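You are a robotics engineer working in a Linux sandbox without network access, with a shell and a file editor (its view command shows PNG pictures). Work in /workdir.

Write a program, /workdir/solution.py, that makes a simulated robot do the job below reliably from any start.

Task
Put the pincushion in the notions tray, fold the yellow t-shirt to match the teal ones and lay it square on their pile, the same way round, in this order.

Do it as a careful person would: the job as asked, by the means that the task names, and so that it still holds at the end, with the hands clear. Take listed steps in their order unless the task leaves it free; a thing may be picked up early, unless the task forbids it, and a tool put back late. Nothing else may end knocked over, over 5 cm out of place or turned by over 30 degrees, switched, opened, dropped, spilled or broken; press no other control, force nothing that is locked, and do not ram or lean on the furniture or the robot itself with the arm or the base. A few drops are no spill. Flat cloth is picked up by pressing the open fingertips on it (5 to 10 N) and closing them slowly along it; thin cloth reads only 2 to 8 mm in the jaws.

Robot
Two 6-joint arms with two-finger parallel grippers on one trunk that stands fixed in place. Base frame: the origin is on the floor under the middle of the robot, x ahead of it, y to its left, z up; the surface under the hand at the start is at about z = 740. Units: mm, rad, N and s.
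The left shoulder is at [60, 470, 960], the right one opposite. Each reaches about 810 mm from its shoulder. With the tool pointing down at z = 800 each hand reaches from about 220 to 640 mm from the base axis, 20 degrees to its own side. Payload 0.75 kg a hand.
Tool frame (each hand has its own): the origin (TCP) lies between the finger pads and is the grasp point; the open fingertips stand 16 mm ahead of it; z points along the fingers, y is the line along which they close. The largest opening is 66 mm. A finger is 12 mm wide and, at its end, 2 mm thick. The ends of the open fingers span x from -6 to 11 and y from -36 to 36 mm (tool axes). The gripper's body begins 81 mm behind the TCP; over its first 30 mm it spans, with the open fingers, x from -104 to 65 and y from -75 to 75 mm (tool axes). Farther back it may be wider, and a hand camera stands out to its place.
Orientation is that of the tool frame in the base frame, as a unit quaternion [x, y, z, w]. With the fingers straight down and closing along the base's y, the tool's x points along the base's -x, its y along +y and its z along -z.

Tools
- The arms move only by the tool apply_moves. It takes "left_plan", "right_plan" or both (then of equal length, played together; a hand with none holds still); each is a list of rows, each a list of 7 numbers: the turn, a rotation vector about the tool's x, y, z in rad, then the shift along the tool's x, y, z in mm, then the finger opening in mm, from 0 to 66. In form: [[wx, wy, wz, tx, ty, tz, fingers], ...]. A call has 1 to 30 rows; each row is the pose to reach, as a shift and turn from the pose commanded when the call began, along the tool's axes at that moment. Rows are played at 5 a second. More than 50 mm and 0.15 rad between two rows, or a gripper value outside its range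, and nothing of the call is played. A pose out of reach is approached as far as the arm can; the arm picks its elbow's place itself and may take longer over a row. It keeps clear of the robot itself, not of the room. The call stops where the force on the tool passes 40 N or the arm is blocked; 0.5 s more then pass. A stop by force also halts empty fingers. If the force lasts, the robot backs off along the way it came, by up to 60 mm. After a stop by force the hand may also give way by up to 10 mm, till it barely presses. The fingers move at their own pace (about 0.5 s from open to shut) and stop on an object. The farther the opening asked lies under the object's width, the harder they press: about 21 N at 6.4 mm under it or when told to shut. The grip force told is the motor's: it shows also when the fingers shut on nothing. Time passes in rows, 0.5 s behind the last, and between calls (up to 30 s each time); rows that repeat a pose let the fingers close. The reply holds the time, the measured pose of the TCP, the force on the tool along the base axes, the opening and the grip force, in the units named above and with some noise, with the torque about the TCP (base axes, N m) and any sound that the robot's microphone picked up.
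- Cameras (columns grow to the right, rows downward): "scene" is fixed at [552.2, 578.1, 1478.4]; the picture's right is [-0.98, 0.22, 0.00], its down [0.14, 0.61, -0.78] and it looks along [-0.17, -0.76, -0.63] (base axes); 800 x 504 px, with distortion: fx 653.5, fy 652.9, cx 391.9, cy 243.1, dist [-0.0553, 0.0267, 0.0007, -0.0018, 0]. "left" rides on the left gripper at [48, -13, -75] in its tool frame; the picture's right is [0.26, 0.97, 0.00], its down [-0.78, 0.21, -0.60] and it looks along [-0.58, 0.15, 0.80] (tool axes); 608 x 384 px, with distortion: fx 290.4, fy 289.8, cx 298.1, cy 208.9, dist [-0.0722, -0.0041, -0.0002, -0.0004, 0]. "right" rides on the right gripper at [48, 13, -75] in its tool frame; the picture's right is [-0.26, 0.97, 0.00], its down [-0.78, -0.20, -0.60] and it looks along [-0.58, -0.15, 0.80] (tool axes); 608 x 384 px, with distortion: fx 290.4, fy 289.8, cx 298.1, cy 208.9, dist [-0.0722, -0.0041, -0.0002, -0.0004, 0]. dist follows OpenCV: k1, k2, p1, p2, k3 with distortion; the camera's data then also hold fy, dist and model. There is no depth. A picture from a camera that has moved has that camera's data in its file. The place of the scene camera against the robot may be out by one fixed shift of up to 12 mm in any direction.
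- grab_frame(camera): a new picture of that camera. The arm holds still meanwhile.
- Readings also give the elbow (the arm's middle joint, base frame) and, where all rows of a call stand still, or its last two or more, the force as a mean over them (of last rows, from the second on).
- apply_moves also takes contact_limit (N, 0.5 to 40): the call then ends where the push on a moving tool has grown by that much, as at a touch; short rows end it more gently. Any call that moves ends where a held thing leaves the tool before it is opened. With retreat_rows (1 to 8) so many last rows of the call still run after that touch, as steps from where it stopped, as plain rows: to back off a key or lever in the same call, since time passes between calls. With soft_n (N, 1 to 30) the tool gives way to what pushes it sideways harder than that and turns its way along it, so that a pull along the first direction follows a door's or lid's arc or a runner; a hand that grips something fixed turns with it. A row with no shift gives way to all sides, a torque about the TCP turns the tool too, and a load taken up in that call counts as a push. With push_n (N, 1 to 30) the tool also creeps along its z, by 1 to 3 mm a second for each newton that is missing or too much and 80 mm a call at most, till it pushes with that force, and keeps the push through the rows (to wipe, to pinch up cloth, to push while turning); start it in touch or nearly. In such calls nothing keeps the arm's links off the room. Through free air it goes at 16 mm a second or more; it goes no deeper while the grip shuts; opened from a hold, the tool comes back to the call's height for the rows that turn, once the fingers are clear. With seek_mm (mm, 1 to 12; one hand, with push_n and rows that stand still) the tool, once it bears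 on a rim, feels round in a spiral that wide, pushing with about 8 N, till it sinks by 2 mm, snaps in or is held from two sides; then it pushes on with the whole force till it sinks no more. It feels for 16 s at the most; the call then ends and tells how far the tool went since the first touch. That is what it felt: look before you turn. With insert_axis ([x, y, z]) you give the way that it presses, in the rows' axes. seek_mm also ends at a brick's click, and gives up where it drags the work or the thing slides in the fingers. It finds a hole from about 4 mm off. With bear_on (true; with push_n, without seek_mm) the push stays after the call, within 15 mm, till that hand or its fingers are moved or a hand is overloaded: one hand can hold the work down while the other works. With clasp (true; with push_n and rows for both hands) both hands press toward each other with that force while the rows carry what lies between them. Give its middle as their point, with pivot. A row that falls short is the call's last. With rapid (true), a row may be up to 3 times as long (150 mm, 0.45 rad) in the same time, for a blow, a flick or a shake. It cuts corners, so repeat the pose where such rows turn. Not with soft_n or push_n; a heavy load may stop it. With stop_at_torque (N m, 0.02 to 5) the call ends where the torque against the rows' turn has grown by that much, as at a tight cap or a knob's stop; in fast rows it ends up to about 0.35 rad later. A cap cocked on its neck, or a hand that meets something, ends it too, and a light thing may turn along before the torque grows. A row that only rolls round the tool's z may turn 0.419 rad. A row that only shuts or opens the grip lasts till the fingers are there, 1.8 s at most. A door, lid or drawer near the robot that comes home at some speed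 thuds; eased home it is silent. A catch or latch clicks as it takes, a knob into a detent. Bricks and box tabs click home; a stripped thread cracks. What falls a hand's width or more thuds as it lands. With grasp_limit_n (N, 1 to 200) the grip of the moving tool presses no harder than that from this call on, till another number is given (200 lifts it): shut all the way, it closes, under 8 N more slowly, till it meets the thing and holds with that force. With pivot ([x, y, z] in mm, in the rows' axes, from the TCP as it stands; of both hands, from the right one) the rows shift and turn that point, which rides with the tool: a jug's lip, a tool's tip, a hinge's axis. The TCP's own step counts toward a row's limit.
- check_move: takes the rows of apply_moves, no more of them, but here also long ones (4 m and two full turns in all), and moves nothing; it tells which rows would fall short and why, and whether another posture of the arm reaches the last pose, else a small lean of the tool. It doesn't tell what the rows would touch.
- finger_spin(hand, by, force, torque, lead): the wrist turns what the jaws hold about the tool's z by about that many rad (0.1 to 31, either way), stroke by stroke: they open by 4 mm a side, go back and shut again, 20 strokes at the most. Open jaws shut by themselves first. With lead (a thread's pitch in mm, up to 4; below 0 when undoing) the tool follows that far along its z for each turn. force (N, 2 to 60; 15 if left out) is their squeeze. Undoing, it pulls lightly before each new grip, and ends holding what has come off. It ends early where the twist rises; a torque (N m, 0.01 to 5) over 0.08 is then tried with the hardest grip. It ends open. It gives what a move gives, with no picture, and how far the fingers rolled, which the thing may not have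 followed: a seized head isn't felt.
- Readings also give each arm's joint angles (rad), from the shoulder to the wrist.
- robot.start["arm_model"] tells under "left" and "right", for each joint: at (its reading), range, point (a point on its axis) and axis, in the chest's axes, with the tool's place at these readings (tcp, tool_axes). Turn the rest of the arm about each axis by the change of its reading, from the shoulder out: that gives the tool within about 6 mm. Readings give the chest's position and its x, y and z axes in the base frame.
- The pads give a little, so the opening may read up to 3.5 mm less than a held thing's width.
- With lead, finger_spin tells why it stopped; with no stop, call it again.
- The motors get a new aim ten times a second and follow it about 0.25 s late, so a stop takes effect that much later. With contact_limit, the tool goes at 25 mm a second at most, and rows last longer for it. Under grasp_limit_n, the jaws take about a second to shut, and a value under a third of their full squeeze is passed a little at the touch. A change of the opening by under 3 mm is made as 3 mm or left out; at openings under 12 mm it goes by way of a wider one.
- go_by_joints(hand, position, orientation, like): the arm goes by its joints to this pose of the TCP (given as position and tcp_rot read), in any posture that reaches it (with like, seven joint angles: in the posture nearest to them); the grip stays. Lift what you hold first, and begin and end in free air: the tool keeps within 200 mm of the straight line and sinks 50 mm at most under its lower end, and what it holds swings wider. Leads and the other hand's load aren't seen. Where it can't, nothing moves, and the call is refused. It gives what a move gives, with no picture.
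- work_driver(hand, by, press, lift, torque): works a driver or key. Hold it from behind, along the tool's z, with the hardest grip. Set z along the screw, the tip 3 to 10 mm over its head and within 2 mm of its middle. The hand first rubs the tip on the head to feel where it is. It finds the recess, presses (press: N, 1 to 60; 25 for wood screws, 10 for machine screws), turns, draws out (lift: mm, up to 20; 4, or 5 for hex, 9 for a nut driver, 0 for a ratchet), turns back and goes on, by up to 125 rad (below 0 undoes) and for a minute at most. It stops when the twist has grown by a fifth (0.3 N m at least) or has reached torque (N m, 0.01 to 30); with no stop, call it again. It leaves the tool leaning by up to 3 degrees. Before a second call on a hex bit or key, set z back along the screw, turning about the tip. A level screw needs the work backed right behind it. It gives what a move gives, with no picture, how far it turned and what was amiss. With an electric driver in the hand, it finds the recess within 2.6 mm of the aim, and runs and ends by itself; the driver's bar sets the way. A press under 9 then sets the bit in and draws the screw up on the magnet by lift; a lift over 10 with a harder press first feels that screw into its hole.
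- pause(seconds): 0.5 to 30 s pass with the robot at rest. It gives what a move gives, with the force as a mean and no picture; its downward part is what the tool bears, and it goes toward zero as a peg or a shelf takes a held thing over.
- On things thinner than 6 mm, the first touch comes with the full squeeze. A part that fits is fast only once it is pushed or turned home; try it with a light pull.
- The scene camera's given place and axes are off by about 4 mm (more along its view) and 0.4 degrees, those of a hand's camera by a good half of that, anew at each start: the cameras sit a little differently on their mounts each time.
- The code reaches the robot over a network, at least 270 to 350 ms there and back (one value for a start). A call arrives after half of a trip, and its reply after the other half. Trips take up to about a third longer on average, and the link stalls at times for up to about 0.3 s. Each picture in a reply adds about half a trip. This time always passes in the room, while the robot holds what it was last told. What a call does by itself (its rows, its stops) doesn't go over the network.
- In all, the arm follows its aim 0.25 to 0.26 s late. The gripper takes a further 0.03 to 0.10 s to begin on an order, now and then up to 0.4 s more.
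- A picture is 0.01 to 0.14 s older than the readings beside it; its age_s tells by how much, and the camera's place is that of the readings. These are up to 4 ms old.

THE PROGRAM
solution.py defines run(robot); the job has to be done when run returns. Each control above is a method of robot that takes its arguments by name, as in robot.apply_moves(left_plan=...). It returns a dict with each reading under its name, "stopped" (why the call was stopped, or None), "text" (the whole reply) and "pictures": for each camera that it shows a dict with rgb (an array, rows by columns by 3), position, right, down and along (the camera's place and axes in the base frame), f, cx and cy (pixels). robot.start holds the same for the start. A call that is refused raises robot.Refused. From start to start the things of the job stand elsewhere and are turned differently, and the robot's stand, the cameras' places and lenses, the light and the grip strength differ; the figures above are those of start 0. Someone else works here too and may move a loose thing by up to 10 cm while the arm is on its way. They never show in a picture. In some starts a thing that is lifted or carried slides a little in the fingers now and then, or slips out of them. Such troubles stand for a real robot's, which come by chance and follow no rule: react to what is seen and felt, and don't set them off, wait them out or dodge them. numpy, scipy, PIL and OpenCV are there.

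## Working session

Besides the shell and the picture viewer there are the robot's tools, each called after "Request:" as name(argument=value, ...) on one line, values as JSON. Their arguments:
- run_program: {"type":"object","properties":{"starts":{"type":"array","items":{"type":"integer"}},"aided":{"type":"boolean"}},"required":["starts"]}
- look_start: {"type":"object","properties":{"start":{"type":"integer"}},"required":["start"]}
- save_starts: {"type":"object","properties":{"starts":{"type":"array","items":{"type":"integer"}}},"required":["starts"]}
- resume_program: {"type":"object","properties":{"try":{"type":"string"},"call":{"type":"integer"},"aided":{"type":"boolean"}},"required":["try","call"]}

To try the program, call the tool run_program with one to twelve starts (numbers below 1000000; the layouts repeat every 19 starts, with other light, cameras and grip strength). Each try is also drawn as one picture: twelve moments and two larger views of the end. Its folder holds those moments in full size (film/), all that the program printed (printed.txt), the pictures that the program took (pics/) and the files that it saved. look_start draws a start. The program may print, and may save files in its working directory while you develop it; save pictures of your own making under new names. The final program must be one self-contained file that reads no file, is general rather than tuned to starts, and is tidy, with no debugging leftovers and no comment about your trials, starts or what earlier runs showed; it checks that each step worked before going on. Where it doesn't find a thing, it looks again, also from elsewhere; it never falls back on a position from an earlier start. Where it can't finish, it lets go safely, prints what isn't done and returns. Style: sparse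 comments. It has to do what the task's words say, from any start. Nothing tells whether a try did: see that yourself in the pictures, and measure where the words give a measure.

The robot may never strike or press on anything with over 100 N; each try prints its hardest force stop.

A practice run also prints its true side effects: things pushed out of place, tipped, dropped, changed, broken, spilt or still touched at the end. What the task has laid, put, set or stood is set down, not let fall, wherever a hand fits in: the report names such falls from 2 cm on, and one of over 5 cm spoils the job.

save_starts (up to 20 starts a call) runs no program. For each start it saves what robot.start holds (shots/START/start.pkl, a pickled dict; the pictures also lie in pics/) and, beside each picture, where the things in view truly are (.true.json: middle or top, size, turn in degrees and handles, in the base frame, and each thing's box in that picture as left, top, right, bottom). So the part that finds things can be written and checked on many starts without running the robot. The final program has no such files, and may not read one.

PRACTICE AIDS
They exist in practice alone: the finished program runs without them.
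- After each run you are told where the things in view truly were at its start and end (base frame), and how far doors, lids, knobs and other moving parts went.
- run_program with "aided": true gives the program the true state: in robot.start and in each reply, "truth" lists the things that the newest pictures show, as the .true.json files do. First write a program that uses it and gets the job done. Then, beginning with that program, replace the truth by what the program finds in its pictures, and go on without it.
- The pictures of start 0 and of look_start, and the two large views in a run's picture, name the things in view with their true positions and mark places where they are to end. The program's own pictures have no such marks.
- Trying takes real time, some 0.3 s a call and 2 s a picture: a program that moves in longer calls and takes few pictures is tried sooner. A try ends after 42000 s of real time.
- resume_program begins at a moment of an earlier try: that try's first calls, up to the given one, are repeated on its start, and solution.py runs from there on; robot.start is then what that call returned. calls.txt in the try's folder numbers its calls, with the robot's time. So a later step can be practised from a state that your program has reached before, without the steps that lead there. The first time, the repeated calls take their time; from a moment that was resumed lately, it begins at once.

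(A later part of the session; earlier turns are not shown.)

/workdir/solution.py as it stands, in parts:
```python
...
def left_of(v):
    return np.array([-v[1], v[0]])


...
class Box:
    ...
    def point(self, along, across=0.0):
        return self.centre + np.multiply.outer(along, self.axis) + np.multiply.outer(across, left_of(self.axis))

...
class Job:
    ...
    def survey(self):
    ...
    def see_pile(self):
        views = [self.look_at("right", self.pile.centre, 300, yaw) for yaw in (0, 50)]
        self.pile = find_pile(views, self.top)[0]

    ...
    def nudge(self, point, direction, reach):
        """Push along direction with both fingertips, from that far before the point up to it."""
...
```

```bash
cd /workdir && cat src/d_map.py src/e_shirt.py; cat dev/hooks.py dev/y3.py dev/y4.py dev/build.sh
```

```text
# ---------------------------------------------------------------- maps of the table

CELL = 2.0
ORIGIN = np.array([100.0, -820.0])
GRID = ORIGIN + CELL * np.stack(np.meshgrid(np.arange(440), np.arange(640)), axis=-1)


def is_yellow(r, g, b):
    return (b < 0.66 * g) & (g > 0.55 * r) & (g < 1.05 * r) & (r > 0.15)


def is_red(r, g, b):
    return (g < 0.62 * r) & (b > 0.66 * g) & (r > 0.15)


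def is_teal(r, g, b):
    return (g > 1.11 * r) & (b > 1.06 * r) & (g > 0.12) & (r < 0.68)


def is_wood(r, g, b):
    return (b > 0.56 * g) & (b < 0.83 * g) & (g > 0.66 * r) & (g < 0.95 * r) & (r > 0.3)


def top_down(view, height, grid=GRID):
    """The view as a map at that height over the table, and where it shows anything."""
    points = np.concatenate([grid, np.full(grid.shape[:2] + (1,), TABLE + height)], axis=-1)
    u, v = np.moveaxis(view.project(points).astype(np.float32), -1, 0)
    seen = cv2.remap(view.clear.astype(np.float32), u, v, cv2.INTER_LINEAR) > 0.99
    return cv2.remap(view.rgb, u, v, cv2.INTER_LINEAR), seen


def footprint(views, colour, height):
    """Where every view that sees a place shows the colour, and where any view sees."""
    agreed, known = np.ones(GRID.shape[:2], bool), np.zeros(GRID.shape[:2], bool)
    for view in views:
        rgb, seen = top_down(view, height)
        match = colour(*np.moveaxis(cv2.GaussianBlur(rgb, (0, 0), 0.6), -1, 0))
        seen &= match | ~grow(rgb.max(axis=2) < 0.28, 4)
        agreed &= match | ~seen
        known |= seen
    return agreed & known, known


def seam_map(views, colour, height):
    """Thin dark lines on cloth of that colour."""
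    seams = np.zeros(GRID.shape[:2], np.float32)
    for view in views:
        rgb, seen = top_down(view, height)
        shade = np.log(rgb[..., 1] + 0.05)
        inside = grow(seen & colour(*np.moveaxis(rgb, -1, 0)), -6)
        ridge = cv2.GaussianBlur(shade, (0, 0), 3.0) - cv2.GaussianBlur(shade, (0, 0), 0.9)
        seams = np.maximum(seams, np.where(inside, ridge, 0))
    return seams


def grow(mask, mm):
    size = 2 * int(round(abs(mm) / CELL)) + 1
    operation = cv2.dilate if mm > 0 else cv2.erode
    return operation(mask.astype(np.uint8), cv2.getStructuringElement(cv2.MORPH_ELLIPSE, (size, size))) > 0


def blobs(mask):
    """The mask's separate parts without their holes, largest first."""
    labels, count = ndimage.label(ndimage.binary_fill_holes(mask))
    sizes = np.bincount(labels.ravel())[1:]
    return [labels == k + 1 for k in np.argsort(-sizes)[:min(count, 6)]]


def area(mask):
    return mask.sum() * CELL ** 2


def depth_in(mask):
    return cv2.distanceTransform(mask.astype(np.uint8), cv2.DIST_L2, 5) * CELL


def lookup(image, points):
    index = (np.asarray(points, float) - ORIGIN) / CELL
    flat = ndimage.map_coordinates(image.astype(float, copy=False), index.reshape(-1, 2).T[::-1], order=1)
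    return flat.reshape(index.shape[:-1])


def outline(mask):
    contours, _ = cv2.findContours(mask.astype(np.uint8), cv2.RETR_EXTERNAL, cv2.CHAIN_APPROX_NONE)
    return ORIGIN + CELL * max(contours, key=cv2.contourArea)[:, 0]


def filled(polygon):
    mask = np.zeros(GRID.shape[:2], np.uint8)
    return cv2.fillPoly(mask, [np.round((polygon - ORIGIN) / CELL).astype(np.int32)], 1) > 0


def in_full_view(mask, known):
    rim = grow(mask, 10) & ~grow(mask, 6)
    return known[rim].mean() > 0.9


class Box:
    """A rectangle on the table; its axis runs along its length."""

    def __init__(self, centre, axis, length=0.0, width=0.0):
        self.centre, self.axis, self.length, self.width = np.array(centre, float), axis, length, width

    @classmethod
    def around(cls, mask, near=None):
        centre, (a, b), angle = cv2.minAreaRect(GRID[mask].astype(np.float32))
        axis = toward(angle)
        if (b > a) if near is None else (abs(axis @ near) < 0.707):
            axis, a, b = left_of(axis), b, a
        return cls(centre, axis if near is None or axis @ near > 0 else -axis, a, b)

    def point(self, along, across=0.0):
        return self.centre + np.multiply.outer(along, self.axis) + np.multiply.outer(across, left_of(self.axis))

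    def local(self, points):
        return (points - self.centre) @ np.array([self.axis, left_of(self.axis)]).T

    def mask(self, margin=0.0):
        return (np.abs(self.local(GRID)) < np.array([self.length, self.width]) / 2 + margin).all(axis=-1)


CUSHION_SIZE, CUSHION_HEIGHT = 53.0, 33.0
TRAY_FLOOR, TRAY_RIM = 5.0, 22.0
PILE_HEIGHT = 22.0


def find_cushion(views, top, floor=0.0):
    red, known = footprint(views, is_red, floor + CUSHION_HEIGHT / 2)
    for part in blobs(grow(grow(red & top, 4), -4)):
        hull = filled(cv2.convexHull(GRID[part].astype(np.float32))[:, 0])
        box = Box.around(hull)
        if 0.65 * CUSHION_SIZE < box.width and box.length < 1.45 * CUSHION_SIZE and area(part) > 0.7 * area(hull):
            return GRID[hull].mean(axis=0), in_full_view(hull, known)
    return None, False


def find_tray(views, top):
    wood, known = footprint(views, is_wood, TRAY_RIM - 4)
    for part in blobs(grow(grow(grow(grow(wood & top, -2), 2), 6), -6)):
        box = Box.around(part)
        if 120 < box.length < 210 and 70 < box.width < 145:
            return box, in_full_view(box.mask(), known)
    return None, False


def free_spot(views, tray):
    """The place in the tray farthest from its rim and from what lies in it."""
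    wood, known = footprint(views, is_wood, TRAY_RIM - 4)
    room = depth_in(tray.mask(-4) & (grow(grow(wood, 6), -6) | ~known))
    return GRID[room > room.max() - 3].mean(axis=0)


def find_pile(views, top):
    """The top teal shirt, with the box's axis pointing to its collar."""
    teal, known = footprint(views, is_teal, PILE_HEIGHT - 4)
    parts = blobs(grow(grow(teal & top, -4), 4))
    if not parts or area(parts[0]) < 15000:
        return None, False
    seams = seam_map(views, is_teal, PILE_HEIGHT)
    box = Box.around(parts[0])
    ends = [box.axis, -box.axis, left_of(box.axis), -left_of(box.axis)]
    collar = max(ends, key=lambda end: (seams[Box(box.centre + 58 * end, end, 50, 80).mask()] ** 2).mean())
    return Box.around(parts[0], near=collar), in_full_view(parts[0], known)


# ---------------------------------------------------------------- the shirt's shape

# Points on the flat shirt's outline, along and across it from the middle of its top edge.
NECKLINE = [(u, side * v) for u, v in ((0, 0), (3, 25), (7, 45), (-5, 65)) for side in (1, -1)]
SHOULDER_SEAM = [(-18, 85), (-32, 105)]
SIDE_SEAM = [(u, 140) for u in range(-200, -321, -20)]
HEM_WIDTH, SHIRT_LENGTH, NECK_DEPTH = 283.0, 372.0, 60.0


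def flank(hand):
    return [(u, SIGN[hand] * v) for u, v in SHOULDER_SEAM + SIDE_SEAM]


class Shirt:
    """The yellow cloth as some views show it."""

    def __init__(self, mask, views):
        self.mask, self.views = mask, views
        self.rim = outline(mask)
        self.depth = (depth_in(mask) - depth_in(~mask)).astype(float)
        disc = cv2.getStructuringElement(cv2.MORPH_ELLIPSE, (25, 25)).astype(np.float32)
        self.bluntness = lookup(cv2.filter2D(mask.astype(np.float32), -1, disc / disc.sum()), self.rim)

    def inset(self, point, depth):
        near = self.mask & (norm(GRID - point) < 40)
        return point + depth * unit(GRID[near].mean(axis=0) - point)

    def tip(self):
        """The point that sticks out farthest from the bulk."""
        bulk = grow(grow(self.mask, -44), 44)
        out = lookup(depth_in(~bulk), self.rim) if bulk.any() else norm(self.rim - self.rim.mean(axis=0))
        return self.rim[np.argmax(out + 0.1 * self.rim[:, 1])]

    def ends(self):
        apart = norm(self.rim[:, None] - self.rim)
        return self.rim[list(np.unravel_index(apart.argmax(), apart.shape))]

    def corners(self):
        bluntness = self.bluntness + 1e-7 * np.arange(len(self.rim))
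        return self.rim[(bluntness == ndimage.minimum_filter1d(bluntness, 31, mode="wrap")) & (bluntness < 0.435)]

    def trailing_pair(self, held, pick=max):
        """After a lay: the corner that hung lowest, and the held point farthest from it (or nearest)."""
        line = Box(np.mean(held, axis=0), unit(held[1] - held[0]))
        behind = line.local(self.rim)[:, 1] * np.sign(line.local(GRID[self.mask])[:, 1].mean())
        lowest = self.rim[np.argmax(behind - 200 * self.bluntness)]
        mate = pick(held, key=lambda point: norm(point - lowest))
        near = norm(self.rim - mate) < 60
        if not near.any():
            return None
        return lowest, self.rim[near][np.argmax(norm(self.rim[near] - lowest))]

    def hem(self, after_lay=False):
        """The corners of a stitched edge that may be the hem, else None. It may be bent where a lay has trailed it."""
        seams, edges = seam_map(self.views, is_yellow, 3), []
        for a, b in permutations(self.corners(), 2):
            edge, length = Box((a + b) / 2, unit(b - a)), norm(b - a)
            shortest, roundest = (0.62, 38) if after_lay and edge.axis[1] < -0.97 else (0.78, 24)
            if not shortest * HEM_WIDTH < length < 1.06 * HEM_WIDTH:
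                continue
            along = length * np.linspace(-0.42, 0.42, 30)
            bulge = lookup(self.depth, edge.point(along))
            behind = lookup(self.mask, edge.point(along[:, None], np.arange(25, 80, 10)))
            beside = lookup(self.mask, edge.point(np.array([[-1], [1]]) * (length / 2 + 45), np.arange(0, 50, 10)))
            stitching = lookup(seams, edge.point(along[:, None], np.arange(7, 17, 2) - bulge[:, None])).max(axis=1)
            if (-24 < bulge.min() and bulge.max() < roundest and behind.mean() > 0.93 and beside.mean() < 0.15
                    and np.median(stitching) > 0.027):
                edges.append((a, b))
        return max(edges, key=lambda edge: norm(edge[0] - edge[1]), default=None)

    def fit(self, points, frame):
        """The frame near the given one that brings the points onto the outline, and how far they miss it."""
        along, across = np.array(points, float).T

        def moved(x):
            return Box(frame.centre + x[:2], toward(heading(frame.axis) + x[2] / 3))

        fit = optimize.least_squares(lambda x: lookup(self.depth, moved(x).point(along, across)), np.zeros(3),
                                     loss="soft_l1", f_scale=5, x_scale=10, max_nfev=25)
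        return moved(fit.x), np.sqrt((fit.fun ** 2).mean())

    def flat(self):
        """The frame at the collar if the shirt lies spread out, else None."""
        if area(self.mask) < 0.8 * HEM_WIDTH * SHIRT_LENGTH:
            return None
        middle, points = GRID[self.mask].mean(axis=0), NECKLINE + flank("left") + flank("right")
        frame, miss = min((self.fit(points, Box(middle + 175 * toward(angle), toward(angle)))
                           for angle in range(0, 360, 30)), key=lambda found: found[1])
        body = lookup(self.mask, frame.point(np.arange(-325, -55, 10)[:, None], np.arange(-115, 116, 10)))
        return frame if miss < 9 and body.mean() > 0.985 else None

    def outermost(self, frame, along, across):
        """The two points of the outline that lie farthest along a direction and its mirror image."""
        rim = frame.local(self.rim)
        return tuple(self.rim[np.argmax(rim @ [along, side * across])] for side in (1, -1))

    def centred(self, frame, sides=(1, -1)):
        """The frame through the middles of the front's neck band and of the waist; None if no band shows."""
        band = self.neck_band(frame)
        if band is None:
            return None
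        right, left = np.median(self.span(frame, np.arange(-300, -210, 20)), axis=0)
        across = np.mean([(left if side > 0 else right) - side * HEM_WIDTH / 2 for side in sides])
        axis = unit(band - frame.point(-260, across))
        return Box(band + NECK_DEPTH * axis, axis)

    def span(self, frame, along, reach=6.0):
        """The right and left bounds at places along the frame."""
        rim = frame.local(self.rim)
        cuts = [rim[np.abs(rim[:, 0] - u) < reach, 1] for u in along]
        return np.array([(cut.min(), cut.max()) if len(cut) else (0, 0) for cut in cuts])

    def squared(self, frame, along):
        """The frame turned and shifted to the middle between both long edges, and the widths there."""
        bounds = self.span(frame, along)
        slope, shift = np.polyfit(along, bounds.mean(axis=1), 1)
        return Box(frame.point(0, shift), unit(frame.axis + slope * left_of(frame.axis))), np.diff(bounds)[:, 0]

    def extent(self, frame):
        """Rows of the least and the greatest local coordinates."""
        rim = frame.local(self.rim)
        return np.array([rim.min(axis=0), rim.max(axis=0)])

    def neck_band(self, frame, height=5.0):
        """The lowest point of the front's U-shaped neck band; None where it doesn't show."""
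        across = np.arange(-36, 37, 3)
        u, v = np.meshgrid(np.arange(-76, -40, 2), np.arange(-34, 35, 2))
        seams = seam_map(self.views, is_yellow, height)
        clarity = np.max([np.percentile(lookup(seams, frame.point(u[..., None] + across ** 2 / bend, v[..., None] + across)),
                                        25, axis=-1) for bend in (36, 44, 54, 66)], axis=0)
        best = clarity.argmax()
        return frame.point(u.flat[best], v.flat[best]) if clarity.max() > 0.025 else None
import time, pickle, os, traceback
np.set_printoptions(suppress=True, linewidth=220, precision=1)
T0 = time.time(); DEV = dict(n=0, truth={}, calls=0)
def log(*a):
    with open("log.txt", "a") as f: print(*a, file=f)
def show(m): return np.ascontiguousarray(np.swapaxes(m, 0, 1)[::-1, ::-1])
class Spy:
    def __init__(s, robot): s.r = robot; s.start = robot.start; s.Refused = robot.Refused; s.note(robot.start)
    def note(s, r):
        for t in r.get("truth", []) or []:
            n = t["name"]
            if "teal" in n: n = "teal_top" if t["centre"][2] > 760 else "teal_low"
            if n == "notions tray" and "top" not in t: continue
            DEV["truth"][n] = t
        if "t" in r: DEV["t"] = r["t"]
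        return r
    def __getattr__(s, k):
        def f(**kw):
            DEV["calls"] += 1
            return s.note(getattr(s.r, k)(**kw))
        return f
BALLS = np.array([(0, 48, -110, 32), (0, -48, -110, 32), (0, 0, -110, 36), (50, 0, -95, 24), (-98, 0, -140, 34), (-55, 0, -145, 22), (0, 0, -160, 40), (0, 0, -216, 48), (0, 0, -50, 25)], float)
def balls(h, a):
    R = tool(a[3], a[4:6]); _, pts = joint_lines(h, a[:3] - FINGERTIP * R[:, 2], R)
    return np.vstack([a[:3] + BALLS[:, :3] @ R.T, np.linspace(pts[3], pts[2], 6)]), np.r_[BALLS[:, 3], [48] * 6]
def hand_gap(aims):
    (p, r), (q, s) = (balls(h, aims[h]) for h in HANDS); return (norm(p[:, None] - q) - r[:, None] - s).min()
_move = Rig.move
def move(self, ways, **o):
    rows = self.plan(ways); g = min(hand_gap({**self.aim, **row}) for row in rows)
    if g < 25: log("  GAP", round(g))
    r = _move(self, ways, **o)
    odd = [l for l in self.last["text"].split("\n") if l and not l.startswith(("t:", "left_", "right_", "chest", "left joints allow", "right joints allow", "stop"))]
    if odd: log("  TEXT", odd)
    log(f"  c{DEV['calls']} t={self.last['t']:.1f} w={time.time()-T0:.0f}", *[f"| {h[0]} {self.aim[h].round().astype(int).tolist()} err {self.tip(h)-self.aim[h][:3]} F {np.array(self.last[h+'_ft_force']).round().astype(int)} op {self.opening(h)}" for h in ways], r or "")
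    return r
Rig.move = move
_view = Rig.view
def view(self, hand):
    v = _view(self, hand); DEV["n"] += 1; v.n = DEV["n"]
    pickle.dump(dict(hand=hand, place=v.place, axes=v.axes, K=v.K, dist=v.dist, R=v.R, lines=v.lines, read_place=v.read_place, read_axes=v.read_axes,
                     jpg=cv2.imencode(".png", np.clip(v.rgb * 180, 0, 255).astype(np.uint8))[1], truth=dict(DEV["truth"]), call=DEV["calls"]), open(f"v{v.n:03d}_{hand}.pkl", "wb"))
    return v
Rig.view = view
def mosaic(views, height=5):
    acc = np.zeros(GRID.shape[:2] + (3,), np.float32); W = np.zeros(GRID.shape[:2], np.float32)
    for v in views:
        rgb, seen = top_down(v, height); w = seen * (1.0 / (60 + norm(GRID - v.place[:2]))) ** 6 * 1e14 * np.minimum(depth_in(seen), 20) * np.where(rgb.max(2) < .28, 1e-3, 1)
        acc += rgb * w[..., None]; W += w
    return np.clip(acc / np.maximum(W, 1e-20)[..., None] * 225, 0, 255).astype(np.uint8)[:, :, ::-1].copy()
def shot(job, name, marks=(), views=None, height=5, box=(170, 770, -290, 370), lines=()):
    im = mosaic(views, height); px = lambda p: tuple(int(round(c)) for c in (np.asarray(p[:2]) - ORIGIN) / CELL)
    Y = DEV["truth"].get("yellow t-shirt")
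    if Y:
        for c, col in zip(Y["own_corners"] + [Y["neck"]], [(255, 0, 0), (255, 200, 0), (0, 0, 255), (255, 0, 255), (0, 160, 0)]): cv2.circle(im, px(c), 2, col, -1)
    for m in marks: cv2.drawMarker(im, px(m), (0, 0, 0), cv2.MARKER_TILTED_CROSS, 6)
    for l in lines: cv2.polylines(im, [np.array([px(p) for p in l])], True, (200, 0, 0), 1)
    a, b = px(box[::2]), px(box[1::2]); im = show(im[max(a[1], 0):b[1], max(a[0], 0):b[0]])
    DEV["s"] = DEV.get("s", 0) + 1; cv2.imwrite(f"m{DEV['s']:02d}_{name}.png", im)
    pickle.dump(dict(error=job.rig.error, sides=job.sides, pile=job.pile and vars(job.pile), tray=job.tray and vars(job.tray)), open("state.pkl", "wb"))
    log(f"SHOT {DEV['s']} {name} c{DEV['calls']} v{DEV['n']}", {k: Y[k] for k in ("own_corners", "neck", "lies_open", "top_z", "corners")} if Y else "")
def scene(job, name):
    r = job.rig.robot.grab_frame(camera="scene"); DEV["s"] = DEV.get("s", 0) + 1
    cv2.imwrite(f"s{DEV['s']:02d}_{name}.png", r["pictures"]["scene"]["rgb"][:, :, ::-1])
    Y = DEV["truth"].get("yellow t-shirt")
    log(f"SCENE {DEV['s']} {name} c{DEV['calls']}", {k: Y[k] for k in ("own_corners", "neck", "top_z")} if Y else "", DEV["truth"].get("teal_top", {}).get("centre"))
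def hand_pic(job, hand, name):
    v = job.rig.view(hand); DEV["s"] = DEV.get("s", 0) + 1
    cv2.imwrite(f"s{DEV['s']:02d}_{name}.png", np.clip(v.rgb * 220, 0, 255).astype(np.uint8)[:, :, ::-1])
def restore(job):
    import base64; S = pickle.loads(base64.b64decode(STATE)); job.set_table(S["error"], S["sides"])
    job.pile, job.tray = Box(**S["pile"]), Box(**S["tray"])
    for h in HANDS: job.rig.adopt(h, job.rig.opening(h))
def layout(robot):
    return int(np.argmin(norm(np.array(STARTS) - robot.start["left_position"])))
STARTS = [[288.4,18.2,1037.7],[347.8,56.5,970.0],[342.8,85.1,1005.0],[285.6,46.8,1056.9],[351.0,38.0,1004.6],[347.5,64.6,1024.0],[340.4,94.2,1029.4],[351.7,21.0,969.2],[336.0,109.4,1001.5],[286.6,39.9,1045.4],[341.7,88.3,970.6],[327.7,132.1,1031.3],[321.6,147.2,1045.0],[331.7,122.3,1008.4],[344.3,75.4,970.4],[333.5,116.2,1030.3],[324.5,141.7,1061.6],[338.0,103.2,971.2],[275.7,86.8,1047.9]]
def own(): return np.array(DEV["truth"]["yellow t-shirt"]["own_corners"])[:, :2]
def which(p):
    if "yellow t-shirt" not in DEV["truth"]: return "?"
    d = norm(own() - p[:2]); return f"{['hem0','hem1','A','B'][d.argmin()]}@{d.min():.0f}"
def traced(name):
    f = getattr(Job, name)
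    def g(job, *a, **k):
        log(f"> {name} c{DEV['calls']}"); r = f(job, *a, **k); log(f"< {name}", r if isinstance(r, (bool, type(None))) else ""); return r
    setattr(Job, name, g)
for _n in ("survey", "take_cushion", "set_cushion", "string_out", "shake_out", "spread", "tuck_side", "tuck_hem", "slide_onto_pile", "nudge"): traced(_n)
_pinch = Job.pinch
def pinch(job, grips, *a, **k):
    log("PINCH", {h: None if g is None else (g[:2].round().tolist(), which(g)) for h, g in grips.items()}); r = _pinch(job, grips, *a, **k); log("  held", r); return r
Job.pinch = pinch
_see = Job.see_shirt
def see_shirt(job, *a, **k):
    s = _see(job, *a, **k); H = s.hem(True); F = s.flat()
    shot(job, "see", marks=list(s.corners()), views=s.views, lines=[H] if H else [])
    log("  area", area(s.mask), "hem", H and (which(H[0]), which(H[1])), "flat", F and (F.centre, round(heading(F.axis), 1), np.ptp(s.extent(F)[:, 0]).round(), s.neck_band(F) is not None))
    return s
Job.see_shirt = see_shirt
def end_shot(job, views):
    c = job.pile.centre
    shot(job, "end", views=views, height=50, box=(c[0] - 170, c[0] + 170, c[1] - 170, c[1] + 170), lines=[[job.pile.point(a * 99.5, b * 90) for a, b in ((1, 1), (1, -1), (-1, -1), (-1, 1))]])
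    log("TEAL", DEV["truth"].get("teal_top"))
def run(robot):
    job = Job(Spy(robot))
    try: experiment(job, layout(robot))
    except Exception:
        log(traceback.format_exc()); print(traceback.format_exc()[-300:])
    print("wall", round(time.time() - T0), "t", DEV.get("t"))
def note(job, name, shirt, frame, *a): log("NOTE", name, frame.centre, round(heading(frame.axis), 1), *a)
Job.note = note
def stack_shot(job, S, name):
    t = DEV["truth"]["teal_top"]; P = Box(t["centre"][:2], toward(t["yaw"] + 90), 199, 180); Y = DEV["truth"]["yellow t-shirt"]
    g = P.point(*np.meshgrid(np.arange(150, -150, -1.), np.arange(150, -150, -1.), indexing="ij")); im = np.clip(top_down(S.views[1], 55, g)[0] * 225, 0, 255).astype(np.uint8)[:, :, ::-1].copy()
    px = lambda p: np.int32(150 - P.local(p)[..., ::-1])
    cv2.polylines(im, [px(S.rim)], True, (0, 0, 255), 1); cv2.rectangle(im, (60, 50), (240, 250), (200, 0, 0), 1)
    for c in Y["corners"] + [Y["neck"]]: cv2.circle(im, tuple(map(int, px(np.array(c[:2])))), 2, (0, 0, 0), -1)
    DEV["s"] = DEV.get("s", 0) + 1; cv2.imwrite(f"k{DEV['s']:02d}_{name}.png", im)
    log("STACK", name, f"v{DEV['n']} c{DEV['calls']}", "corners", P.local(np.array(Y["corners"])[:, :2]).round().tolist(), "neck", P.local(np.array(Y["neck"][:2])).round(), "top", Y["top_z"], "teal", t["centre"], t["yaw"], "ext", S.extent(job.pile).round().ravel(), "est", P.local(job.pile.centre).round())
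_stack = Job.see_stack
def see_stack(job):
    S = _stack(job)
    if S: stack_shot(job, S, "stack")
    return S
Job.see_stack = see_stack
SECOND = {"A": [(40, 80), (120, 158), (135, 135), (55, 55), (12, 18), (-18, 11)], "B": [(40, 90), (125, 180), (146, 148), (55, 55), (12, 18), (-18, 11)], "C": [(40, 85), (122, 168), (140, 140), (55, 55), (10, 20), (-38, 11)]}
VAR = dict(zip((0, 1, 2, 4, 6, 8, 9, 11, 12, 13, 14, 17), [("ABC"[k % 3], *[(56, -20, 0), (56, -20, 18), (44, -20, 14), (56, -36, 14)][k // 3]) for k in range(12)]))
def experiment(job, L):
    global EDGE_GAP, EDGE_AHEAD, EDGE_LEAN
    T = DEV["truth"]; var = VAR[L]; log("VAR", var); SIDE_PATH["left"] = SECOND[var[0]]; EDGE_GAP, EDGE_AHEAD, EDGE_LEAN = var[1:]
    job.survey()
    job.put_cushion_away()
    shirt, frame = job.fold(*job.spread())
    job.rig.move({"left": [ASIDE["left"]]})
    job.see_pile(); job.pile.centre = job.pile.point(5, 3); log("pile", vars(job.pile), T["teal_top"])
    job.slide_onto_pile(shirt, frame) or job.slide_onto_pile(job.see_shirt(), frame)
    S = job.see_stack(); scene(job, "laid")
    rim = job.pile.local(S.rim); u, v = rim[np.argmax(rim[:, 1] - 100 * (rim[:, 0] > 40))]
    if v > 98:
        job.nudge(job.pile.point(u - 25, 96), -left_of(job.pile.axis), v - 96 + 28); job.see_stack(); scene(job, "nudged")
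LAYS = 9
#!/bin/sh
cd /workdir; cat src/[a-y]_*.py dev/hooks.py "$@" > solution.py; python3 -c "import ast;ast.parse(open('solution.py').read())"; wc -l solution.py
```

```bash
cd /workdir && cat dev/fake.py | head -80; dev/build.sh dev/y3.py dev/y4.py; time timeout 500 python3 dev/fake.py N 2 2>&1 | tail -8
```

```text
"""kinematic stand-in: checks row limits, draws flat things"""
import sys,os,pickle,numpy as np,cv2
from scipy.spatial.transform import Rotation as Rot
sys.path.insert(0,'/workdir/dev'); os.chdir('/workdir'); import layouts, calib1
class Fake:
    class Refused(Exception): pass
    def __init__(s,n,shape):
        s.start=pickle.load(open(f'/workdir/shots/{n}/start.pkl','rb')); s.T=layouts.things(n); s.T.update({k:v for k,v in layouts.things(n+19).items() if k not in s.T})
        s.p={};s.R={};s.g={};s.m={}; s.t=0; s.shape=shape; s.hold=None; s.rays={}
        for h in('left','right'):
            s.p[h]=np.array(s.start[h+'_position']);s.R[h]=Rot.from_quat(s.start[h+'_tcp_rot']).as_matrix();s.g[h]=66; c=s.start['pictures'][h]
            s.m[h]=s.R[h].T@(c['position']-s.p[h]),s.R[h].T@np.array([c['right'],c['down'],c['along']]).T
            uv=np.stack(np.meshgrid(np.arange(608),np.arange(384)),-1).reshape(-1,2); s.rays[h]=calib1.rays(dict(c,right=np.eye(3)[0],down=np.eye(3)[1],along=np.eye(3)[2]),uv).reshape(384,608,3)
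        tr=s.T['notions tray']['top']; s.near=tr[0]-375; s.left=np.clip(tr[1]+670,255,385); s.pin=np.array(s.T['pincushion']['centre'][:2]); s.start['truth']=s.truth()
    def truth(s):
        s.T["yellow t-shirt"].update(neck=[0,0,0],lies_open=1,top_z=0,corners=[[0,0,0]]*4); s.T['yellow t-shirt']['own_corners']=[[*s.poly()[i],741] for i in s.shape[1]]
        return list(s.T.values())
    def poly(s): return np.array(s.shape[0],float)+[s.near,0]
    def reply(s):
        r={'stopped':None,'text':'','t':s.t}
        for h in s.p: r.update({h+'_position':s.p[h].tolist(),h+'_tcp_rot':Rot.from_matrix(s.R[h]).as_quat().tolist(),h+'_opening':max(s.g[h],50 if s.hold==h else 3),h+'_ft_force':[0,0,0],h+'_joint angles':[0]*7})
        return r
    def go_by_joints(s,hand,position,orientation,like): s.p[hand]=np.array(position);s.R[hand]=Rot.from_quat(orientation).as_matrix(); s.t+=3; return s.reply()
    def pause(s,seconds): s.t+=seconds; return s.reply()
    def apply_moves(s,**k):
        ns={len(v) for n,v in k.items() if n.endswith('_plan')}; assert len(ns)==1 and 1<=min(ns)<=30; s.t+=.85+.2*min(ns); f=3 if k.get('rapid') else 1
        for h in s.p:
            if h+'_plan' not in k: continue
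            P=np.array(k[h+'_plan']); assert np.isfinite(P).all(); Q=np.vstack([np.zeros(7),P]); assert np.linalg.norm(np.diff(Q[:,3:6],axis=0),axis=1).max()<=50*f
            r=Rot.from_rotvec(Q[:,:3]); assert (r[:-1].inv()*r[1:]).magnitude().max()<=.15*f; assert P[:,6].min()>=0 and P[:,6].max()<=66
            s.p[h]=s.p[h]+s.R[h]@P[-1,3:6]; s.R[h]=s.R[h]@r[-1].as_matrix(); s.g[h]=P[-1,6]
            if s.g[h]<50 and s.p[h][2]<782 and np.linalg.norm(s.p[h][:2]-s.pin)<12: s.hold=h
            if s.hold==h: s.pin=s.p[h][:2].copy(); s.hold=h if s.g[h]<55 else None
        return s.reply()
    def grab_frame(s,camera):
        s.t+=.4; c=dict(s.start['pictures'][camera])
        if camera!='scene':
            h=camera; o=s.p[h]+s.R[h]@s.m[h][0]; A=s.R[h]@s.m[h][1]; c.update(position=o,right=A[:,0],down=A[:,1],along=A[:,2]); d=s.rays[h]@A.T
            im=np.zeros((384,608,3),np.float32)+[120,90,80]
            def draw(poly,z,col):
                m=np.zeros((1500,1100),np.uint8); cv2.fillPoly(m,[np.int32((np.array(poly)+[0,900])*16)],255,shift=4); P=(o[:2]+d[...,:2]*(o[2]-z)/np.maximum(-d[...,2:],1e-3)+[0,900]).astype(np.float32)
                a=cv2.remap(m,P[...,0],P[...,1],1)[...,None]/255.; im[:]=im*(1-a)+a*col
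            circ=lambda c,r:np.array(c[:2])+r*np.array([[np.cos(a),np.sin(a)] for a in np.arange(0,6.28,.2)])
            draw([[s.near,s.left],[s.near+663,s.left],[s.near+663,s.left-1000],[s.near,s.left-1000]],740,[220,220,220]); draw(s.poly(),743,[200,165,70]); a_=np.arange(-46,47,4.); U=np.c_[s.poly()[8][0]-60+a_**2/48,s.poly()[8][1]+a_]; draw(np.r_[U-[2,0],U[::-1]+[2,0]],743,[150,120,50])
            t=s.T['notions tray']; draw(layouts.box(t['top'],[170,110],t['yaw']),758,[190,160,112]); a=np.radians(t['yaw']); draw(circ(np.array(t['top'][:2])+48*np.array([np.cos(a),np.sin(a)]),24),758,[220,220,220])
            t=s.T['teal_top']; draw(layouts.box(t['centre'],t['size'],t['yaw']),776,[80,125,128]); a=np.radians(t['yaw']+90); draw(circ(np.array(t['centre'][:2])+60*np.array([np.cos(a),np.sin(a)]),15),776,[60,95,98])
            draw(circ(s.pin,26),758,[110,45,42]); im[cv2.imread(f'/workdir/tmp/mask_{h}.png',0)<90]=20; c['rgb']=cv2.GaussianBlur(im,(0,0),.8).astype(np.uint8)
        return {'pictures':{camera:c},'truth':s.truth(),'stopped':None,'text':''}
T=np.array([[0,142],[230,142],[235,190],[310,215],[353,105],[367,85],[380,65],[392,45],[385,0],[392,-45],[380,-65],[367,-85],[353,-105],[310,-215],[235,-190],[230,-142],[0,-142]])
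SH={'N':(T+[30,30],[16,0,13,3]),'F':(T*[-1,1]+[410,30],[0,10,3,7])}
if __name__=='__main__':
    for n in map(int,sys.argv[2:]):
        os.chdir('/workdir'); r=Fake(n,SH[sys.argv[1]]); os.system(f'rm -rf tmp/fake; mkdir -p tmp/fake'); g={}; exec(compile(open('solution.py').read(),'/workdir/solution.py','exec'),g); os.chdir('tmp/fake'); print('start',n); g['run'](r)
1305 solution.py
start 2
wall 14 t 194.6500000000001
real	0m14.784s
user	0m13.973s
sys	0m1.554s
```

```bash
cd /workdir && tail -5 tmp/fake/log.txt | cut -c1-250; cat > tmp/tn.py <<'E'
def experiment(job, L):
    job.survey(); job.see_pile()
    job.nudge(job.pile.point(-40, 96), -left_of(job.pile.axis), 50); print("nudged")
E
cp solution.py tmp/sol_y4.py; dev/build.sh dev/y3.py tmp/tn.py; python3 dev/fake.py N 0 2 4 6 2>&1 | tail -12; tail -3 tmp/fake/log.txt | cut -c1-200; dev/build.sh dev/y3.py dev/y4.py
```

```text
  c91 t=189.4 w=13 | r [233, -162, 1070, -20, -11, 4, 66] err [ 0.8  0.3 12.7] F [0 0 0] op 66.0 
  c93 t=192.0 w=13 | r [300, -284, 1070, 20, -11, -4, 66] err [-1.8 -3.5  6.6] F [0 0 0] op 66.0 
  c95 t=194.7 w=13 | r [291, -412, 1070, 60, -6, -10, 66] err [-0.7 -2.4  3.7] F [0 0 0] op 66.0 
STACK stack v36 c96 corners [[-234.0, 390.0], [-234.0, 390.0], [-234.0, 390.0], [-234.0, 390.0]] neck [-234.  390.] top 0 teal [327.0, -316.0, 770.0] -75.0 ext [-82.  84. 255. 245.] est [11.  7.]
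SCENE 8 nudged c97 {'own_corners': [[np.float64(193.0), np.float64(-112.0), 741], [np.float64(193.0), np.float64(172.0), 741], [np.float64(503.0), np.float64(-185.0), 741], [np.float64(503.0), np.float64(245.0), 741]], 'neck': [0, 0, 0], 'top_z': 0} 
1292 solution.py
start 0
nudged
wall 6 t 63.749999999999986
start 2
nudged
wall 6 t 63.749999999999986
start 4
nudged
wall 6 t 63.74999999999999
start 6
nudged
wall 6 t 63.749999999999986
> nudge c34
  c36 t=63.7 w=6 | r [299, -344, 875, 104, 4, -17, 66] err [5.2 6.  9. ] F [0 0 0] op 66.0 
< nudge None
1305 solution.py
```

Request:
run_program(starts=[0,1,2,4,6,8,9,11,12,13,14,17], aided=true)

```text
start 0: the program ran to its end; ended at 296 s after 130 calls; force stops 0; side effects: none; picture: runs/020_start0/film.png
truly, at the start (base frame, mm): pincushion middle [277.0, 97.0, 756.0], turned -112.0 degrees; notions tray top [617.0, -439.0, 745.0], turned -54.0 degrees; yellow t-shirt middle [506.0, -80.0, 770.0], its own corners (two of the hem, then the upper outer ends) [[451.0, -97.0, 741.0], [463.0, -34.0, 741.0], [487.0, 16.0, 741.0], [551.0, -97.0, 741.0]], the middle of its top edge [494.0, -28.0, 773.0], 22% lying open; folded teal t-shirt middle [393.0, -470.0, 770.0], turned -97.0 degrees; folded teal t-shirt middle [385.0, -476.0, 750.0], turned -100.0 degrees; notions tray middle [617.0, -439.0, 751.0], turned -54.0 degrees; binding reel middle [658.0, -471.0, 753.0], turned -69.0 degrees
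truly, at the end (base frame, mm): pincushion middle [596.0, -420.0, 761.0], turned -177.0 degrees; notions tray top [617.0, -439.0, 745.0], turned -54.0 degrees; yellow t-shirt middle [358.0, -430.0, 782.0], its own corners (two of the hem, then the upper outer ends) [[352.0, -366.0, 742.0], [420.0, -356.0, 757.0], [395.0, -460.0, 795.0], [412.0, -382.0, 786.0]], the middle of its top edge [451.0, -441.0, 782.0], 29% lying open; folded teal t-shirt middle [390.0, -491.0, 770.0], turned -92.0 degrees; folded teal t-shirt middle [385.0, -477.0, 750.0], turned -100.0 degrees
wall 2343 t 294.2

start 1: the program ran to its end; ended at 351 s after 146 calls; force stops 0; side effects: none; picture: runs/020_start1/film.png
truly, at the start (base frame, mm): pincushion middle [306.0, 87.0, 756.0], turned 37.0 degrees; notions tray top [605.0, -369.0, 745.0], turned -76.0 degrees; yellow t-shirt middle [426.0, -86.0, 770.0], its own corners (two of the hem, then the upper outer ends) [[381.0, -121.0, 741.0], [370.0, -58.0, 741.0], [375.0, -3.0, 741.0], [474.0, -87.0, 741.0]], the middle of its top edge [396.0, -43.0, 772.0], 21% lying open; folded teal t-shirt middle [365.0, -385.0, 770.0], turned -70.0 degrees; folded teal t-shirt middle [362.0, -390.0, 750.0], turned -72.0 degrees; notions tray middle [605.0, -369.0, 751.0], turned -76.0 degrees; binding reel middle [632.0, -414.0, 753.0], turned -91.0 degrees
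truly, at the end (base frame, mm): pincushion middle [597.0, -341.0, 761.0], turned -16.0 degrees; notions tray top [605.0, -369.0, 745.0], turned -76.0 degrees; yellow t-shirt middle [341.0, -389.0, 798.0], its own corners (two of the hem, then the upper outer ends) [[344.0, -316.0, 782.0], [407.0, -354.0, 796.0], [363.0, -348.0, 800.0], [390.0, -389.0, 818.0]], the middle of its top edge [430.0, -352.0, 783.0], 27% lying open; folded teal t-shirt middle [366.0, -387.0, 770.0], turned -70.0 degrees; folded teal t-shirt middle [362.0, -390.0, 750.0], turned -72.0 degrees
wall 2719 t 348.8

start 2: the program ran to its end; ended at 270 s after 122 calls; force stops 0; side effects: none; picture: runs/020_start2/film.png
truly, at the start (base frame, mm): pincushion middle [290.0, 159.0, 756.0], turned 124.0 degrees; notions tray top [538.0, -276.0, 745.0], turned -96.0 degrees; yellow t-shirt middle [355.0, -55.0, 770.0], its own corners (two of the hem, then the upper outer ends) [[298.0, -60.0, 741.0], [323.0, -1.0, 741.0], [357.0, 43.0, 741.0], [395.0, -81.0, 741.0]], the middle of its top edge [354.0, -2.0, 773.0], 22% lying open; folded teal t-shirt middle [327.0, -316.0, 770.0], turned -75.0 degrees; folded teal t-shirt middle [323.0, -320.0, 750.0], turned -78.0 degrees; notions tray middle [538.0, -276.0, 751.0], turned -96.0 degrees; binding reel middle [548.0, -327.0, 753.0], turned -111.0 degrees
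truly, at the end (base frame, mm): pincushion middle [519.0, -278.0, 761.0], turned 77.0 degrees; notions tray top [537.0, -276.0, 745.0], turned -96.0 degrees; yellow t-shirt middle [306.0, -309.0, 800.0], its own corners (two of the hem, then the upper outer ends) [[287.0, -274.0, 783.0], [330.0, -307.0, 782.0], [340.0, -295.0, 805.0], [340.0, -312.0, 805.0]], the middle of its top edge [401.0, -266.0, 782.0], 28% lying open; folded teal t-shirt middle [327.0, -317.0, 770.0], turned -76.0 degrees; folded teal t-shirt middle [323.0, -321.0, 750.0], turned -78.0 degrees; binding reel middle [549.0, -331.0, 753.0], turned -111.0 degrees; notions tray middle [537.0, -276.0, 751.0], turned -96.0 degrees
wall 1999 t 267.6

start 4: the program ran to its end; ended at 401 s after 163 calls; force stops 0; side effects: none; picture: runs/020_start4/film.png
truly, at the start (base frame, mm): pincushion middle [285.0, 117.0, 756.0], turned 53.0 degrees; notions tray top [616.0, -370.0, 745.0], turned -72.0 degrees; yellow t-shirt middle [424.0, -6.0, 770.0], its own corners (two of the hem, then the upper outer ends) [[381.0, -43.0, 741.0], [366.0, 19.0, 741.0], [367.0, 74.0, 741.0], [472.0, -3.0, 741.0]], the middle of its top edge [391.0, 36.0, 772.0], 21% lying open; folded teal t-shirt middle [398.0, -420.0, 770.0], turned -82.0 degrees; folded teal t-shirt middle [393.0, -425.0, 750.0], turned -85.0 degrees; notions tray middle [616.0, -370.0, 751.0], turned -72.0 degrees; binding reel middle [646.0, -413.0, 753.0], turned -87.0 degrees; fabric bolt middle [800.0, -501.0, 794.0], turned -90.0 degrees; fabric bolt middle [800.0, -509.0, 758.0], turned -93.0 degrees
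truly, at the end (base frame, mm): pincushion middle [604.0, -348.0, 761.0], turned -4.0 degrees; notions tray top [616.0, -370.0, 745.0], turned -72.0 degrees; yellow t-shirt middle [363.0, -373.0, 781.0], its own corners (two of the hem, then the upper outer ends) [[357.0, -297.0, 741.0], [405.0, -293.0, 746.0], [415.0, -396.0, 785.0], [409.0, -322.0, 763.0]], the middle of its top edge [453.0, -372.0, 782.0], 29% lying open; folded teal t-shirt middle [401.0, -441.0, 770.0], turned -80.0 degrees; folded teal t-shirt middle [394.0, -432.0, 750.0], turned -84.0 degrees
wall 3025 t 398.4

start 6: the program ran to its end; ended at 309 s after 132 calls; force stops 0; side effects: none; picture: runs/020_start6/film.png
truly, at the start (base frame, mm): pincushion middle [270.0, 206.0, 756.0], turned -138.0 degrees; notions tray top [606.0, -446.0, 745.0], turned -126.0 degrees; yellow t-shirt middle [382.0, -97.0, 770.0], its own corners (two of the hem, then the upper outer ends) [[332.0, -123.0, 741.0], [332.0, -59.0, 741.0], [346.0, -6.0, 741.0], [429.0, -105.0, 741.0]], the middle of its top edge [361.0, -48.0, 772.0], 22% lying open; folded teal t-shirt middle [363.0, -457.0, 770.0], turned -76.0 degrees; folded teal t-shirt middle [359.0, -461.0, 750.0], turned -79.0 degrees; notions tray middle [606.0, -446.0, 751.0], turned -126.0 degrees; binding reel middle [589.0, -495.0, 753.0], turned -141.0 degrees
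truly, at the end (base frame, mm): pincushion middle [626.0, -421.0, 761.0], turned 153.0 degrees; notions tray top [607.0, -445.0, 745.0], turned -126.0 degrees; yellow t-shirt middle [337.0, -459.0, 800.0], its own corners (two of the hem, then the upper outer ends) [[321.0, -423.0, 782.0], [348.0, -468.0, 782.0], [372.0, -421.0, 803.0], [390.0, -453.0, 814.0]], the middle of its top edge [414.0, -425.0, 782.0], 26% lying open; folded teal t-shirt middle [363.0, -457.0, 770.0], turned -76.0 degrees; folded teal t-shirt middle [359.0, -461.0, 750.0], turned -79.0 degrees; binding reel middle [590.0, -495.0, 753.0], turned -141.0 degrees
wall 2034 t 306.8

start 8: the program ran to its end; ended at 294 s after 130 calls; force stops 0; side effects: none; picture: runs/020_start8/film.png
truly, at the start (base frame, mm): pincushion middle [327.0, 175.0, 756.0], turned -85.0 degrees; notions tray top [648.0, -386.0, 745.0], turned -126.0 degrees; yellow t-shirt middle [441.0, -43.0, 770.0], its own corners (two of the hem, then the upper outer ends) [[385.0, -55.0, 741.0], [403.0, 7.0, 741.0], [431.0, 54.0, 741.0], [483.0, -65.0, 741.0]], the middle of its top edge [433.0, 9.0, 773.0], 22% lying open; folded teal t-shirt middle [425.0, -396.0, 770.0], turned -92.0 degrees; folded teal t-shirt middle [419.0, -403.0, 750.0], turned -95.0 degrees
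truly, at the end (base frame, mm): pincushion middle [662.0, -361.0, 761.0], turned -144.0 degrees; notions tray top [648.0, -386.0, 745.0], turned -126.0 degrees; yellow t-shirt middle [410.0, -391.0, 797.0], its own corners (two of the hem, then the upper outer ends) [[451.0, -305.0, 755.0], [431.0, -412.0, 782.0], [464.0, -385.0, 782.0], [456.0, -401.0, 793.0]], the middle of its top edge [506.0, -392.0, 782.0], 29% lying open; folded teal t-shirt middle [425.0, -396.0, 770.0], turned -92.0 degrees; folded teal t-shirt middle [419.0, -403.0, 750.0], turned -95.0 degrees; binding reel middle [631.0, -435.0, 753.0], turned -141.0 degrees; notions tray middle [648.0, -386.0, 751.0], turned -126.0 degrees
wall 2275 t 291.5

start 9: the program ran to its end; ended at 300 s after 131 calls; force stops 0; side effects: none; picture: runs/020_start9/film.png
truly, at the start (base frame, mm): pincushion middle [258.0, 177.0, 756.0], turned 13.0 degrees; notions tray top [617.0, -445.0, 745.0], turned -96.0 degrees; yellow t-shirt middle [476.0, -86.0, 770.0], its own corners (two of the hem, then the upper outer ends) [[424.0, -109.0, 741.0], [429.0, -45.0, 741.0], [448.0, 7.0, 741.0], [522.0, -99.0, 741.0]], the middle of its top edge [459.0, -36.0, 772.0], 21% lying open; folded teal t-shirt middle [391.0, -417.0, 770.0], turned -67.0 degrees; folded teal t-shirt middle [388.0, -421.0, 750.0], turned -70.0 degrees; notions tray middle [617.0, -445.0, 751.0], turned -96.0 degrees
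truly, at the end (base frame, mm): pincushion middle [621.0, -416.0, 761.0], turned -55.0 degrees; notions tray top [617.0, -445.0, 745.0], turned -96.0 degrees; yellow t-shirt middle [381.0, -428.0, 794.0], its own corners (two of the hem, then the upper outer ends) [[378.0, -332.0, 755.0], [427.0, -438.0, 782.0], [409.0, -385.0, 787.0], [436.0, -425.0, 797.0]], the middle of its top edge [469.0, -395.0, 783.0], 28% lying open; folded teal t-shirt middle [403.0, -440.0, 770.0], turned -63.0 degrees; folded teal t-shirt middle [388.0, -422.0, 750.0], turned -70.0 degrees; binding reel middle [627.0, -496.0, 753.0], turned -111.0 degrees; notions tray middle [617.0, -445.0, 751.0], turned -96.0 degrees
wall 2413 t 298.4

start 11: the program ran to its end; ended at 355 s after 146 calls; force stops 0; side effects: none; picture: runs/020_start11/film.png
truly, at the start (base frame, mm): pincushion middle [291.0, 281.0, 756.0], turned -164.0 degrees; notions tray top [559.0, -308.0, 745.0], turned -102.0 degrees; yellow t-shirt middle [370.0, -57.0, 770.0], its own corners (two of the hem, then the upper outer ends) [[317.0, -80.0, 741.0], [322.0, -16.0, 741.0], [340.0, 36.0, 741.0], [416.0, -69.0, 741.0]], the middle of its top edge [351.0, -7.0, 773.0], 22% lying open; folded teal t-shirt middle [299.0, -260.0, 770.0], turned -86.0 degrees; folded teal t-shirt middle [295.0, -267.0, 750.0], turned -89.0 degrees; notions tray middle [559.0, -308.0, 751.0], turned -102.0 degrees; binding reel middle [563.0, -360.0, 753.0], turned -117.0 degrees
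truly, at the end (base frame, mm): pincushion middle [563.0, -278.0, 761.0], turned 120.0 degrees; notions tray top [559.0, -308.0, 745.0], turned -102.0 degrees; yellow t-shirt middle [278.0, -266.0, 798.0], its own corners (two of the hem, then the upper outer ends) [[346.0, -192.0, 782.0], [298.0, -251.0, 782.0], [309.0, -227.0, 801.0], [332.0, -302.0, 807.0]], the middle of its top edge [356.0, -261.0, 782.0], 25% lying open; folded teal t-shirt middle [299.0, -260.0, 770.0], turned -86.0 degrees; folded teal t-shirt middle [295.0, -267.0, 750.0], turned -89.0 degrees
wall 2876 t 352.4

start 12: the program ran to its end; ended at 315 s after 142 calls; force stops 0; side effects: none; picture: runs/020_start12/film.png
truly, at the start (base frame, mm): pincushion middle [347.0, 258.0, 756.0], turned -101.0 degrees; notions tray top [554.0, -243.0, 745.0], turned -84.0 degrees; yellow t-shirt middle [494.0, 44.0, 770.0], its own corners (two of the hem, then the upper outer ends) [[443.0, 18.0, 741.0], [444.0, 82.0, 741.0], [459.0, 135.0, 741.0], [541.0, 35.0, 741.0]], the middle of its top edge [473.0, 93.0, 773.0], 22% lying open; folded teal t-shirt middle [343.0, -369.0, 770.0], turned -91.0 degrees; folded teal t-shirt middle [337.0, -376.0, 750.0], turned -94.0 degrees; notions tray middle [554.0, -243.0, 751.0], turned -84.0 degrees; binding reel middle [574.0, -291.0, 753.0], turned -99.0 degrees
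truly, at the end (base frame, mm): pincushion middle [536.0, -251.0, 761.0], turned -170.0 degrees; notions tray top [553.0, -256.0, 745.0], turned -87.0 degrees; yellow t-shirt middle [315.0, -363.0, 789.0], its own corners (two of the hem, then the upper outer ends) [[338.0, -274.0, 742.0], [377.0, -335.0, 782.0], [357.0, -344.0, 796.0], [366.0, -396.0, 806.0]], the middle of its top edge [406.0, -349.0, 782.0], 27% lying open; folded teal t-shirt middle [351.0, -419.0, 770.0], turned -79.0 degrees; folded teal t-shirt middle [340.0, -387.0, 750.0], turned -90.0 degrees
wall 2536 t 313.1

start 13: the program ran to its end; ended at 344 s after 148 calls; force stops 0; side effects: none; picture: runs/020_start13/film.png
truly, at the start (base frame, mm): pincushion middle [247.0, 214.0, 756.0], turned -125.0 degrees; notions tray top [551.0, -396.0, 745.0], turned -63.0 degrees; yellow t-shirt middle [394.0, 4.0, 770.0], its own corners (two of the hem, then the upper outer ends) [[348.0, -29.0, 741.0], [339.0, 34.0, 741.0], [345.0, 89.0, 741.0], [442.0, 3.0, 741.0]], the middle of its top edge [365.0, 49.0, 772.0], 21% lying open; folded teal t-shirt middle [316.0, -424.0, 770.0], turned -89.0 degrees; notions tray middle [551.0, -396.0, 751.0], turned -63.0 degrees; folded teal t-shirt middle [312.0, -431.0, 750.0], turned -91.0 degrees; binding reel middle [587.0, -434.0, 753.0], turned -78.0 degrees; fabric bolt middle [750.0, -451.0, 794.0], turned -90.0 degrees; fabric bolt middle [750.0, -459.0, 758.0], turned -93.0 degrees
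truly, at the end (base frame, mm): pincushion middle [532.0, -382.0, 761.0], turned -180.0 degrees; notions tray top [551.0, -396.0, 745.0], turned -63.0 degrees; yellow t-shirt middle [290.0, -416.0, 798.0], its own corners (two of the hem, then the upper outer ends) [[339.0, -325.0, 757.0], [318.0, -402.0, 782.0], [338.0, -420.0, 799.0], [342.0, -393.0, 784.0]], the middle of its top edge [376.0, -410.0, 783.0], 25% lying open; folded teal t-shirt middle [316.0, -429.0, 770.0], turned -89.0 degrees; folded teal t-shirt middle [312.0, -431.0, 750.0], turned -91.0 degrees
wall 2702 t 341.5

start 14: the program ran to its end; ended at 336 s after 145 calls; force stops 2, the hardest at 44 N; side effects: none; picture: runs/020_start14/film.png
truly, at the start (base frame, mm): pincushion middle [427.0, 165.0, 756.0], turned -106.0 degrees; notions tray top [609.0, -320.0, 745.0], turned -62.0 degrees; yellow t-shirt middle [494.0, -9.0, 770.0], its own corners (two of the hem, then the upper outer ends) [[439.0, -27.0, 741.0], [449.0, 36.0, 741.0], [471.0, 86.0, 741.0], [539.0, -24.0, 741.0]], the middle of its top edge [479.0, 42.0, 772.0], 22% lying open; folded teal t-shirt middle [375.0, -326.0, 770.0], turned -102.0 degrees; folded teal t-shirt middle [366.0, -332.0, 750.0], turned -104.0 degrees
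truly, at the end (base frame, mm): pincushion middle [593.0, -297.0, 761.0], turned -177.0 degrees; notions tray top [609.0, -320.0, 745.0], turned -62.0 degrees; yellow t-shirt middle [394.0, 11.0, 756.0], its own corners (two of the hem, then the upper outer ends) [[383.0, 35.0, 742.0], [384.0, -32.0, 741.0], [451.0, -8.0, 745.0], [435.0, -17.0, 764.0]], the middle of its top edge [492.0, 25.0, 742.0], 29% lying open; folded teal t-shirt middle [375.0, -326.0, 770.0], turned -102.0 degrees; folded teal t-shirt middle [366.0, -332.0, 750.0], turned -104.0 degrees
wall 2497 t 333.3

start 17: the program ran to its end; ended at 328 s after 132 calls; force stops 0; side effects: none; picture: runs/020_start17/film.png
truly, at the start (base frame, mm): pincushion middle [318.0, 205.0, 756.0], turned 129.0 degrees; notions tray top [559.0, -352.0, 745.0], turned -74.0 degrees; yellow t-shirt middle [360.0, -60.0, 770.0], its own corners (two of the hem, then the upper outer ends) [[306.0, -78.0, 741.0], [316.0, -15.0, 741.0], [339.0, 35.0, 741.0], [405.0, -76.0, 741.0]], the middle of its top edge [346.0, -9.0, 773.0], 21% lying open; folded teal t-shirt middle [314.0, -347.0, 770.0], turned -79.0 degrees; folded teal t-shirt middle [309.0, -352.0, 750.0], turned -81.0 degrees
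truly, at the end (base frame, mm): pincushion middle [548.0, -330.0, 761.0], turned 62.0 degrees; yellow t-shirt middle [502.0, 48.0, 747.0], its own corners (two of the hem, then the upper outer ends) [[351.0, -74.0, 743.0], [564.0, -150.0, 747.0], [396.0, 34.0, 750.0], [416.0, 231.0, 752.0]], the middle of its top edge [554.0, 204.0, 753.0], 61% lying open; notions tray middle [559.0, -352.0, 751.0], turned -74.0 degrees; binding reel middle [587.0, -396.0, 753.0], turned -89.0 degrees; folded teal t-shirt middle [314.0, -347.0, 770.0], turned -79.0 degrees; fabric bolt middle [750.0, -451.0, 794.0], turned -90.0 degrees; folded teal t-shirt middle [309.0, -352.0, 750.0], turned -81.0 degrees; fabric bolt middle [750.0, -459.0, 758.0], turned -93.0 degrees; folded fabric middle [679.0, 651.0, 771.0], its own corners [[585.0, 752.0, 770.0], [585.0, 745.0, 771.0], [589.0, 746.0, 771.0], [594.0, 749.0, 773.0]], 27% lying open
b, *a, **k); log(f"< {name}", r if isinstance(r, (bool, type(None))) else ""); return r
                                          ~^^^^^^^^^^^^^^
  File "solution.py", line 1059, in spread
    raise Failed("the t-shirt could not be spread out")
<run_path>.Failed: the t-shirt could not be spread out

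wall 2689 t 328.1
```

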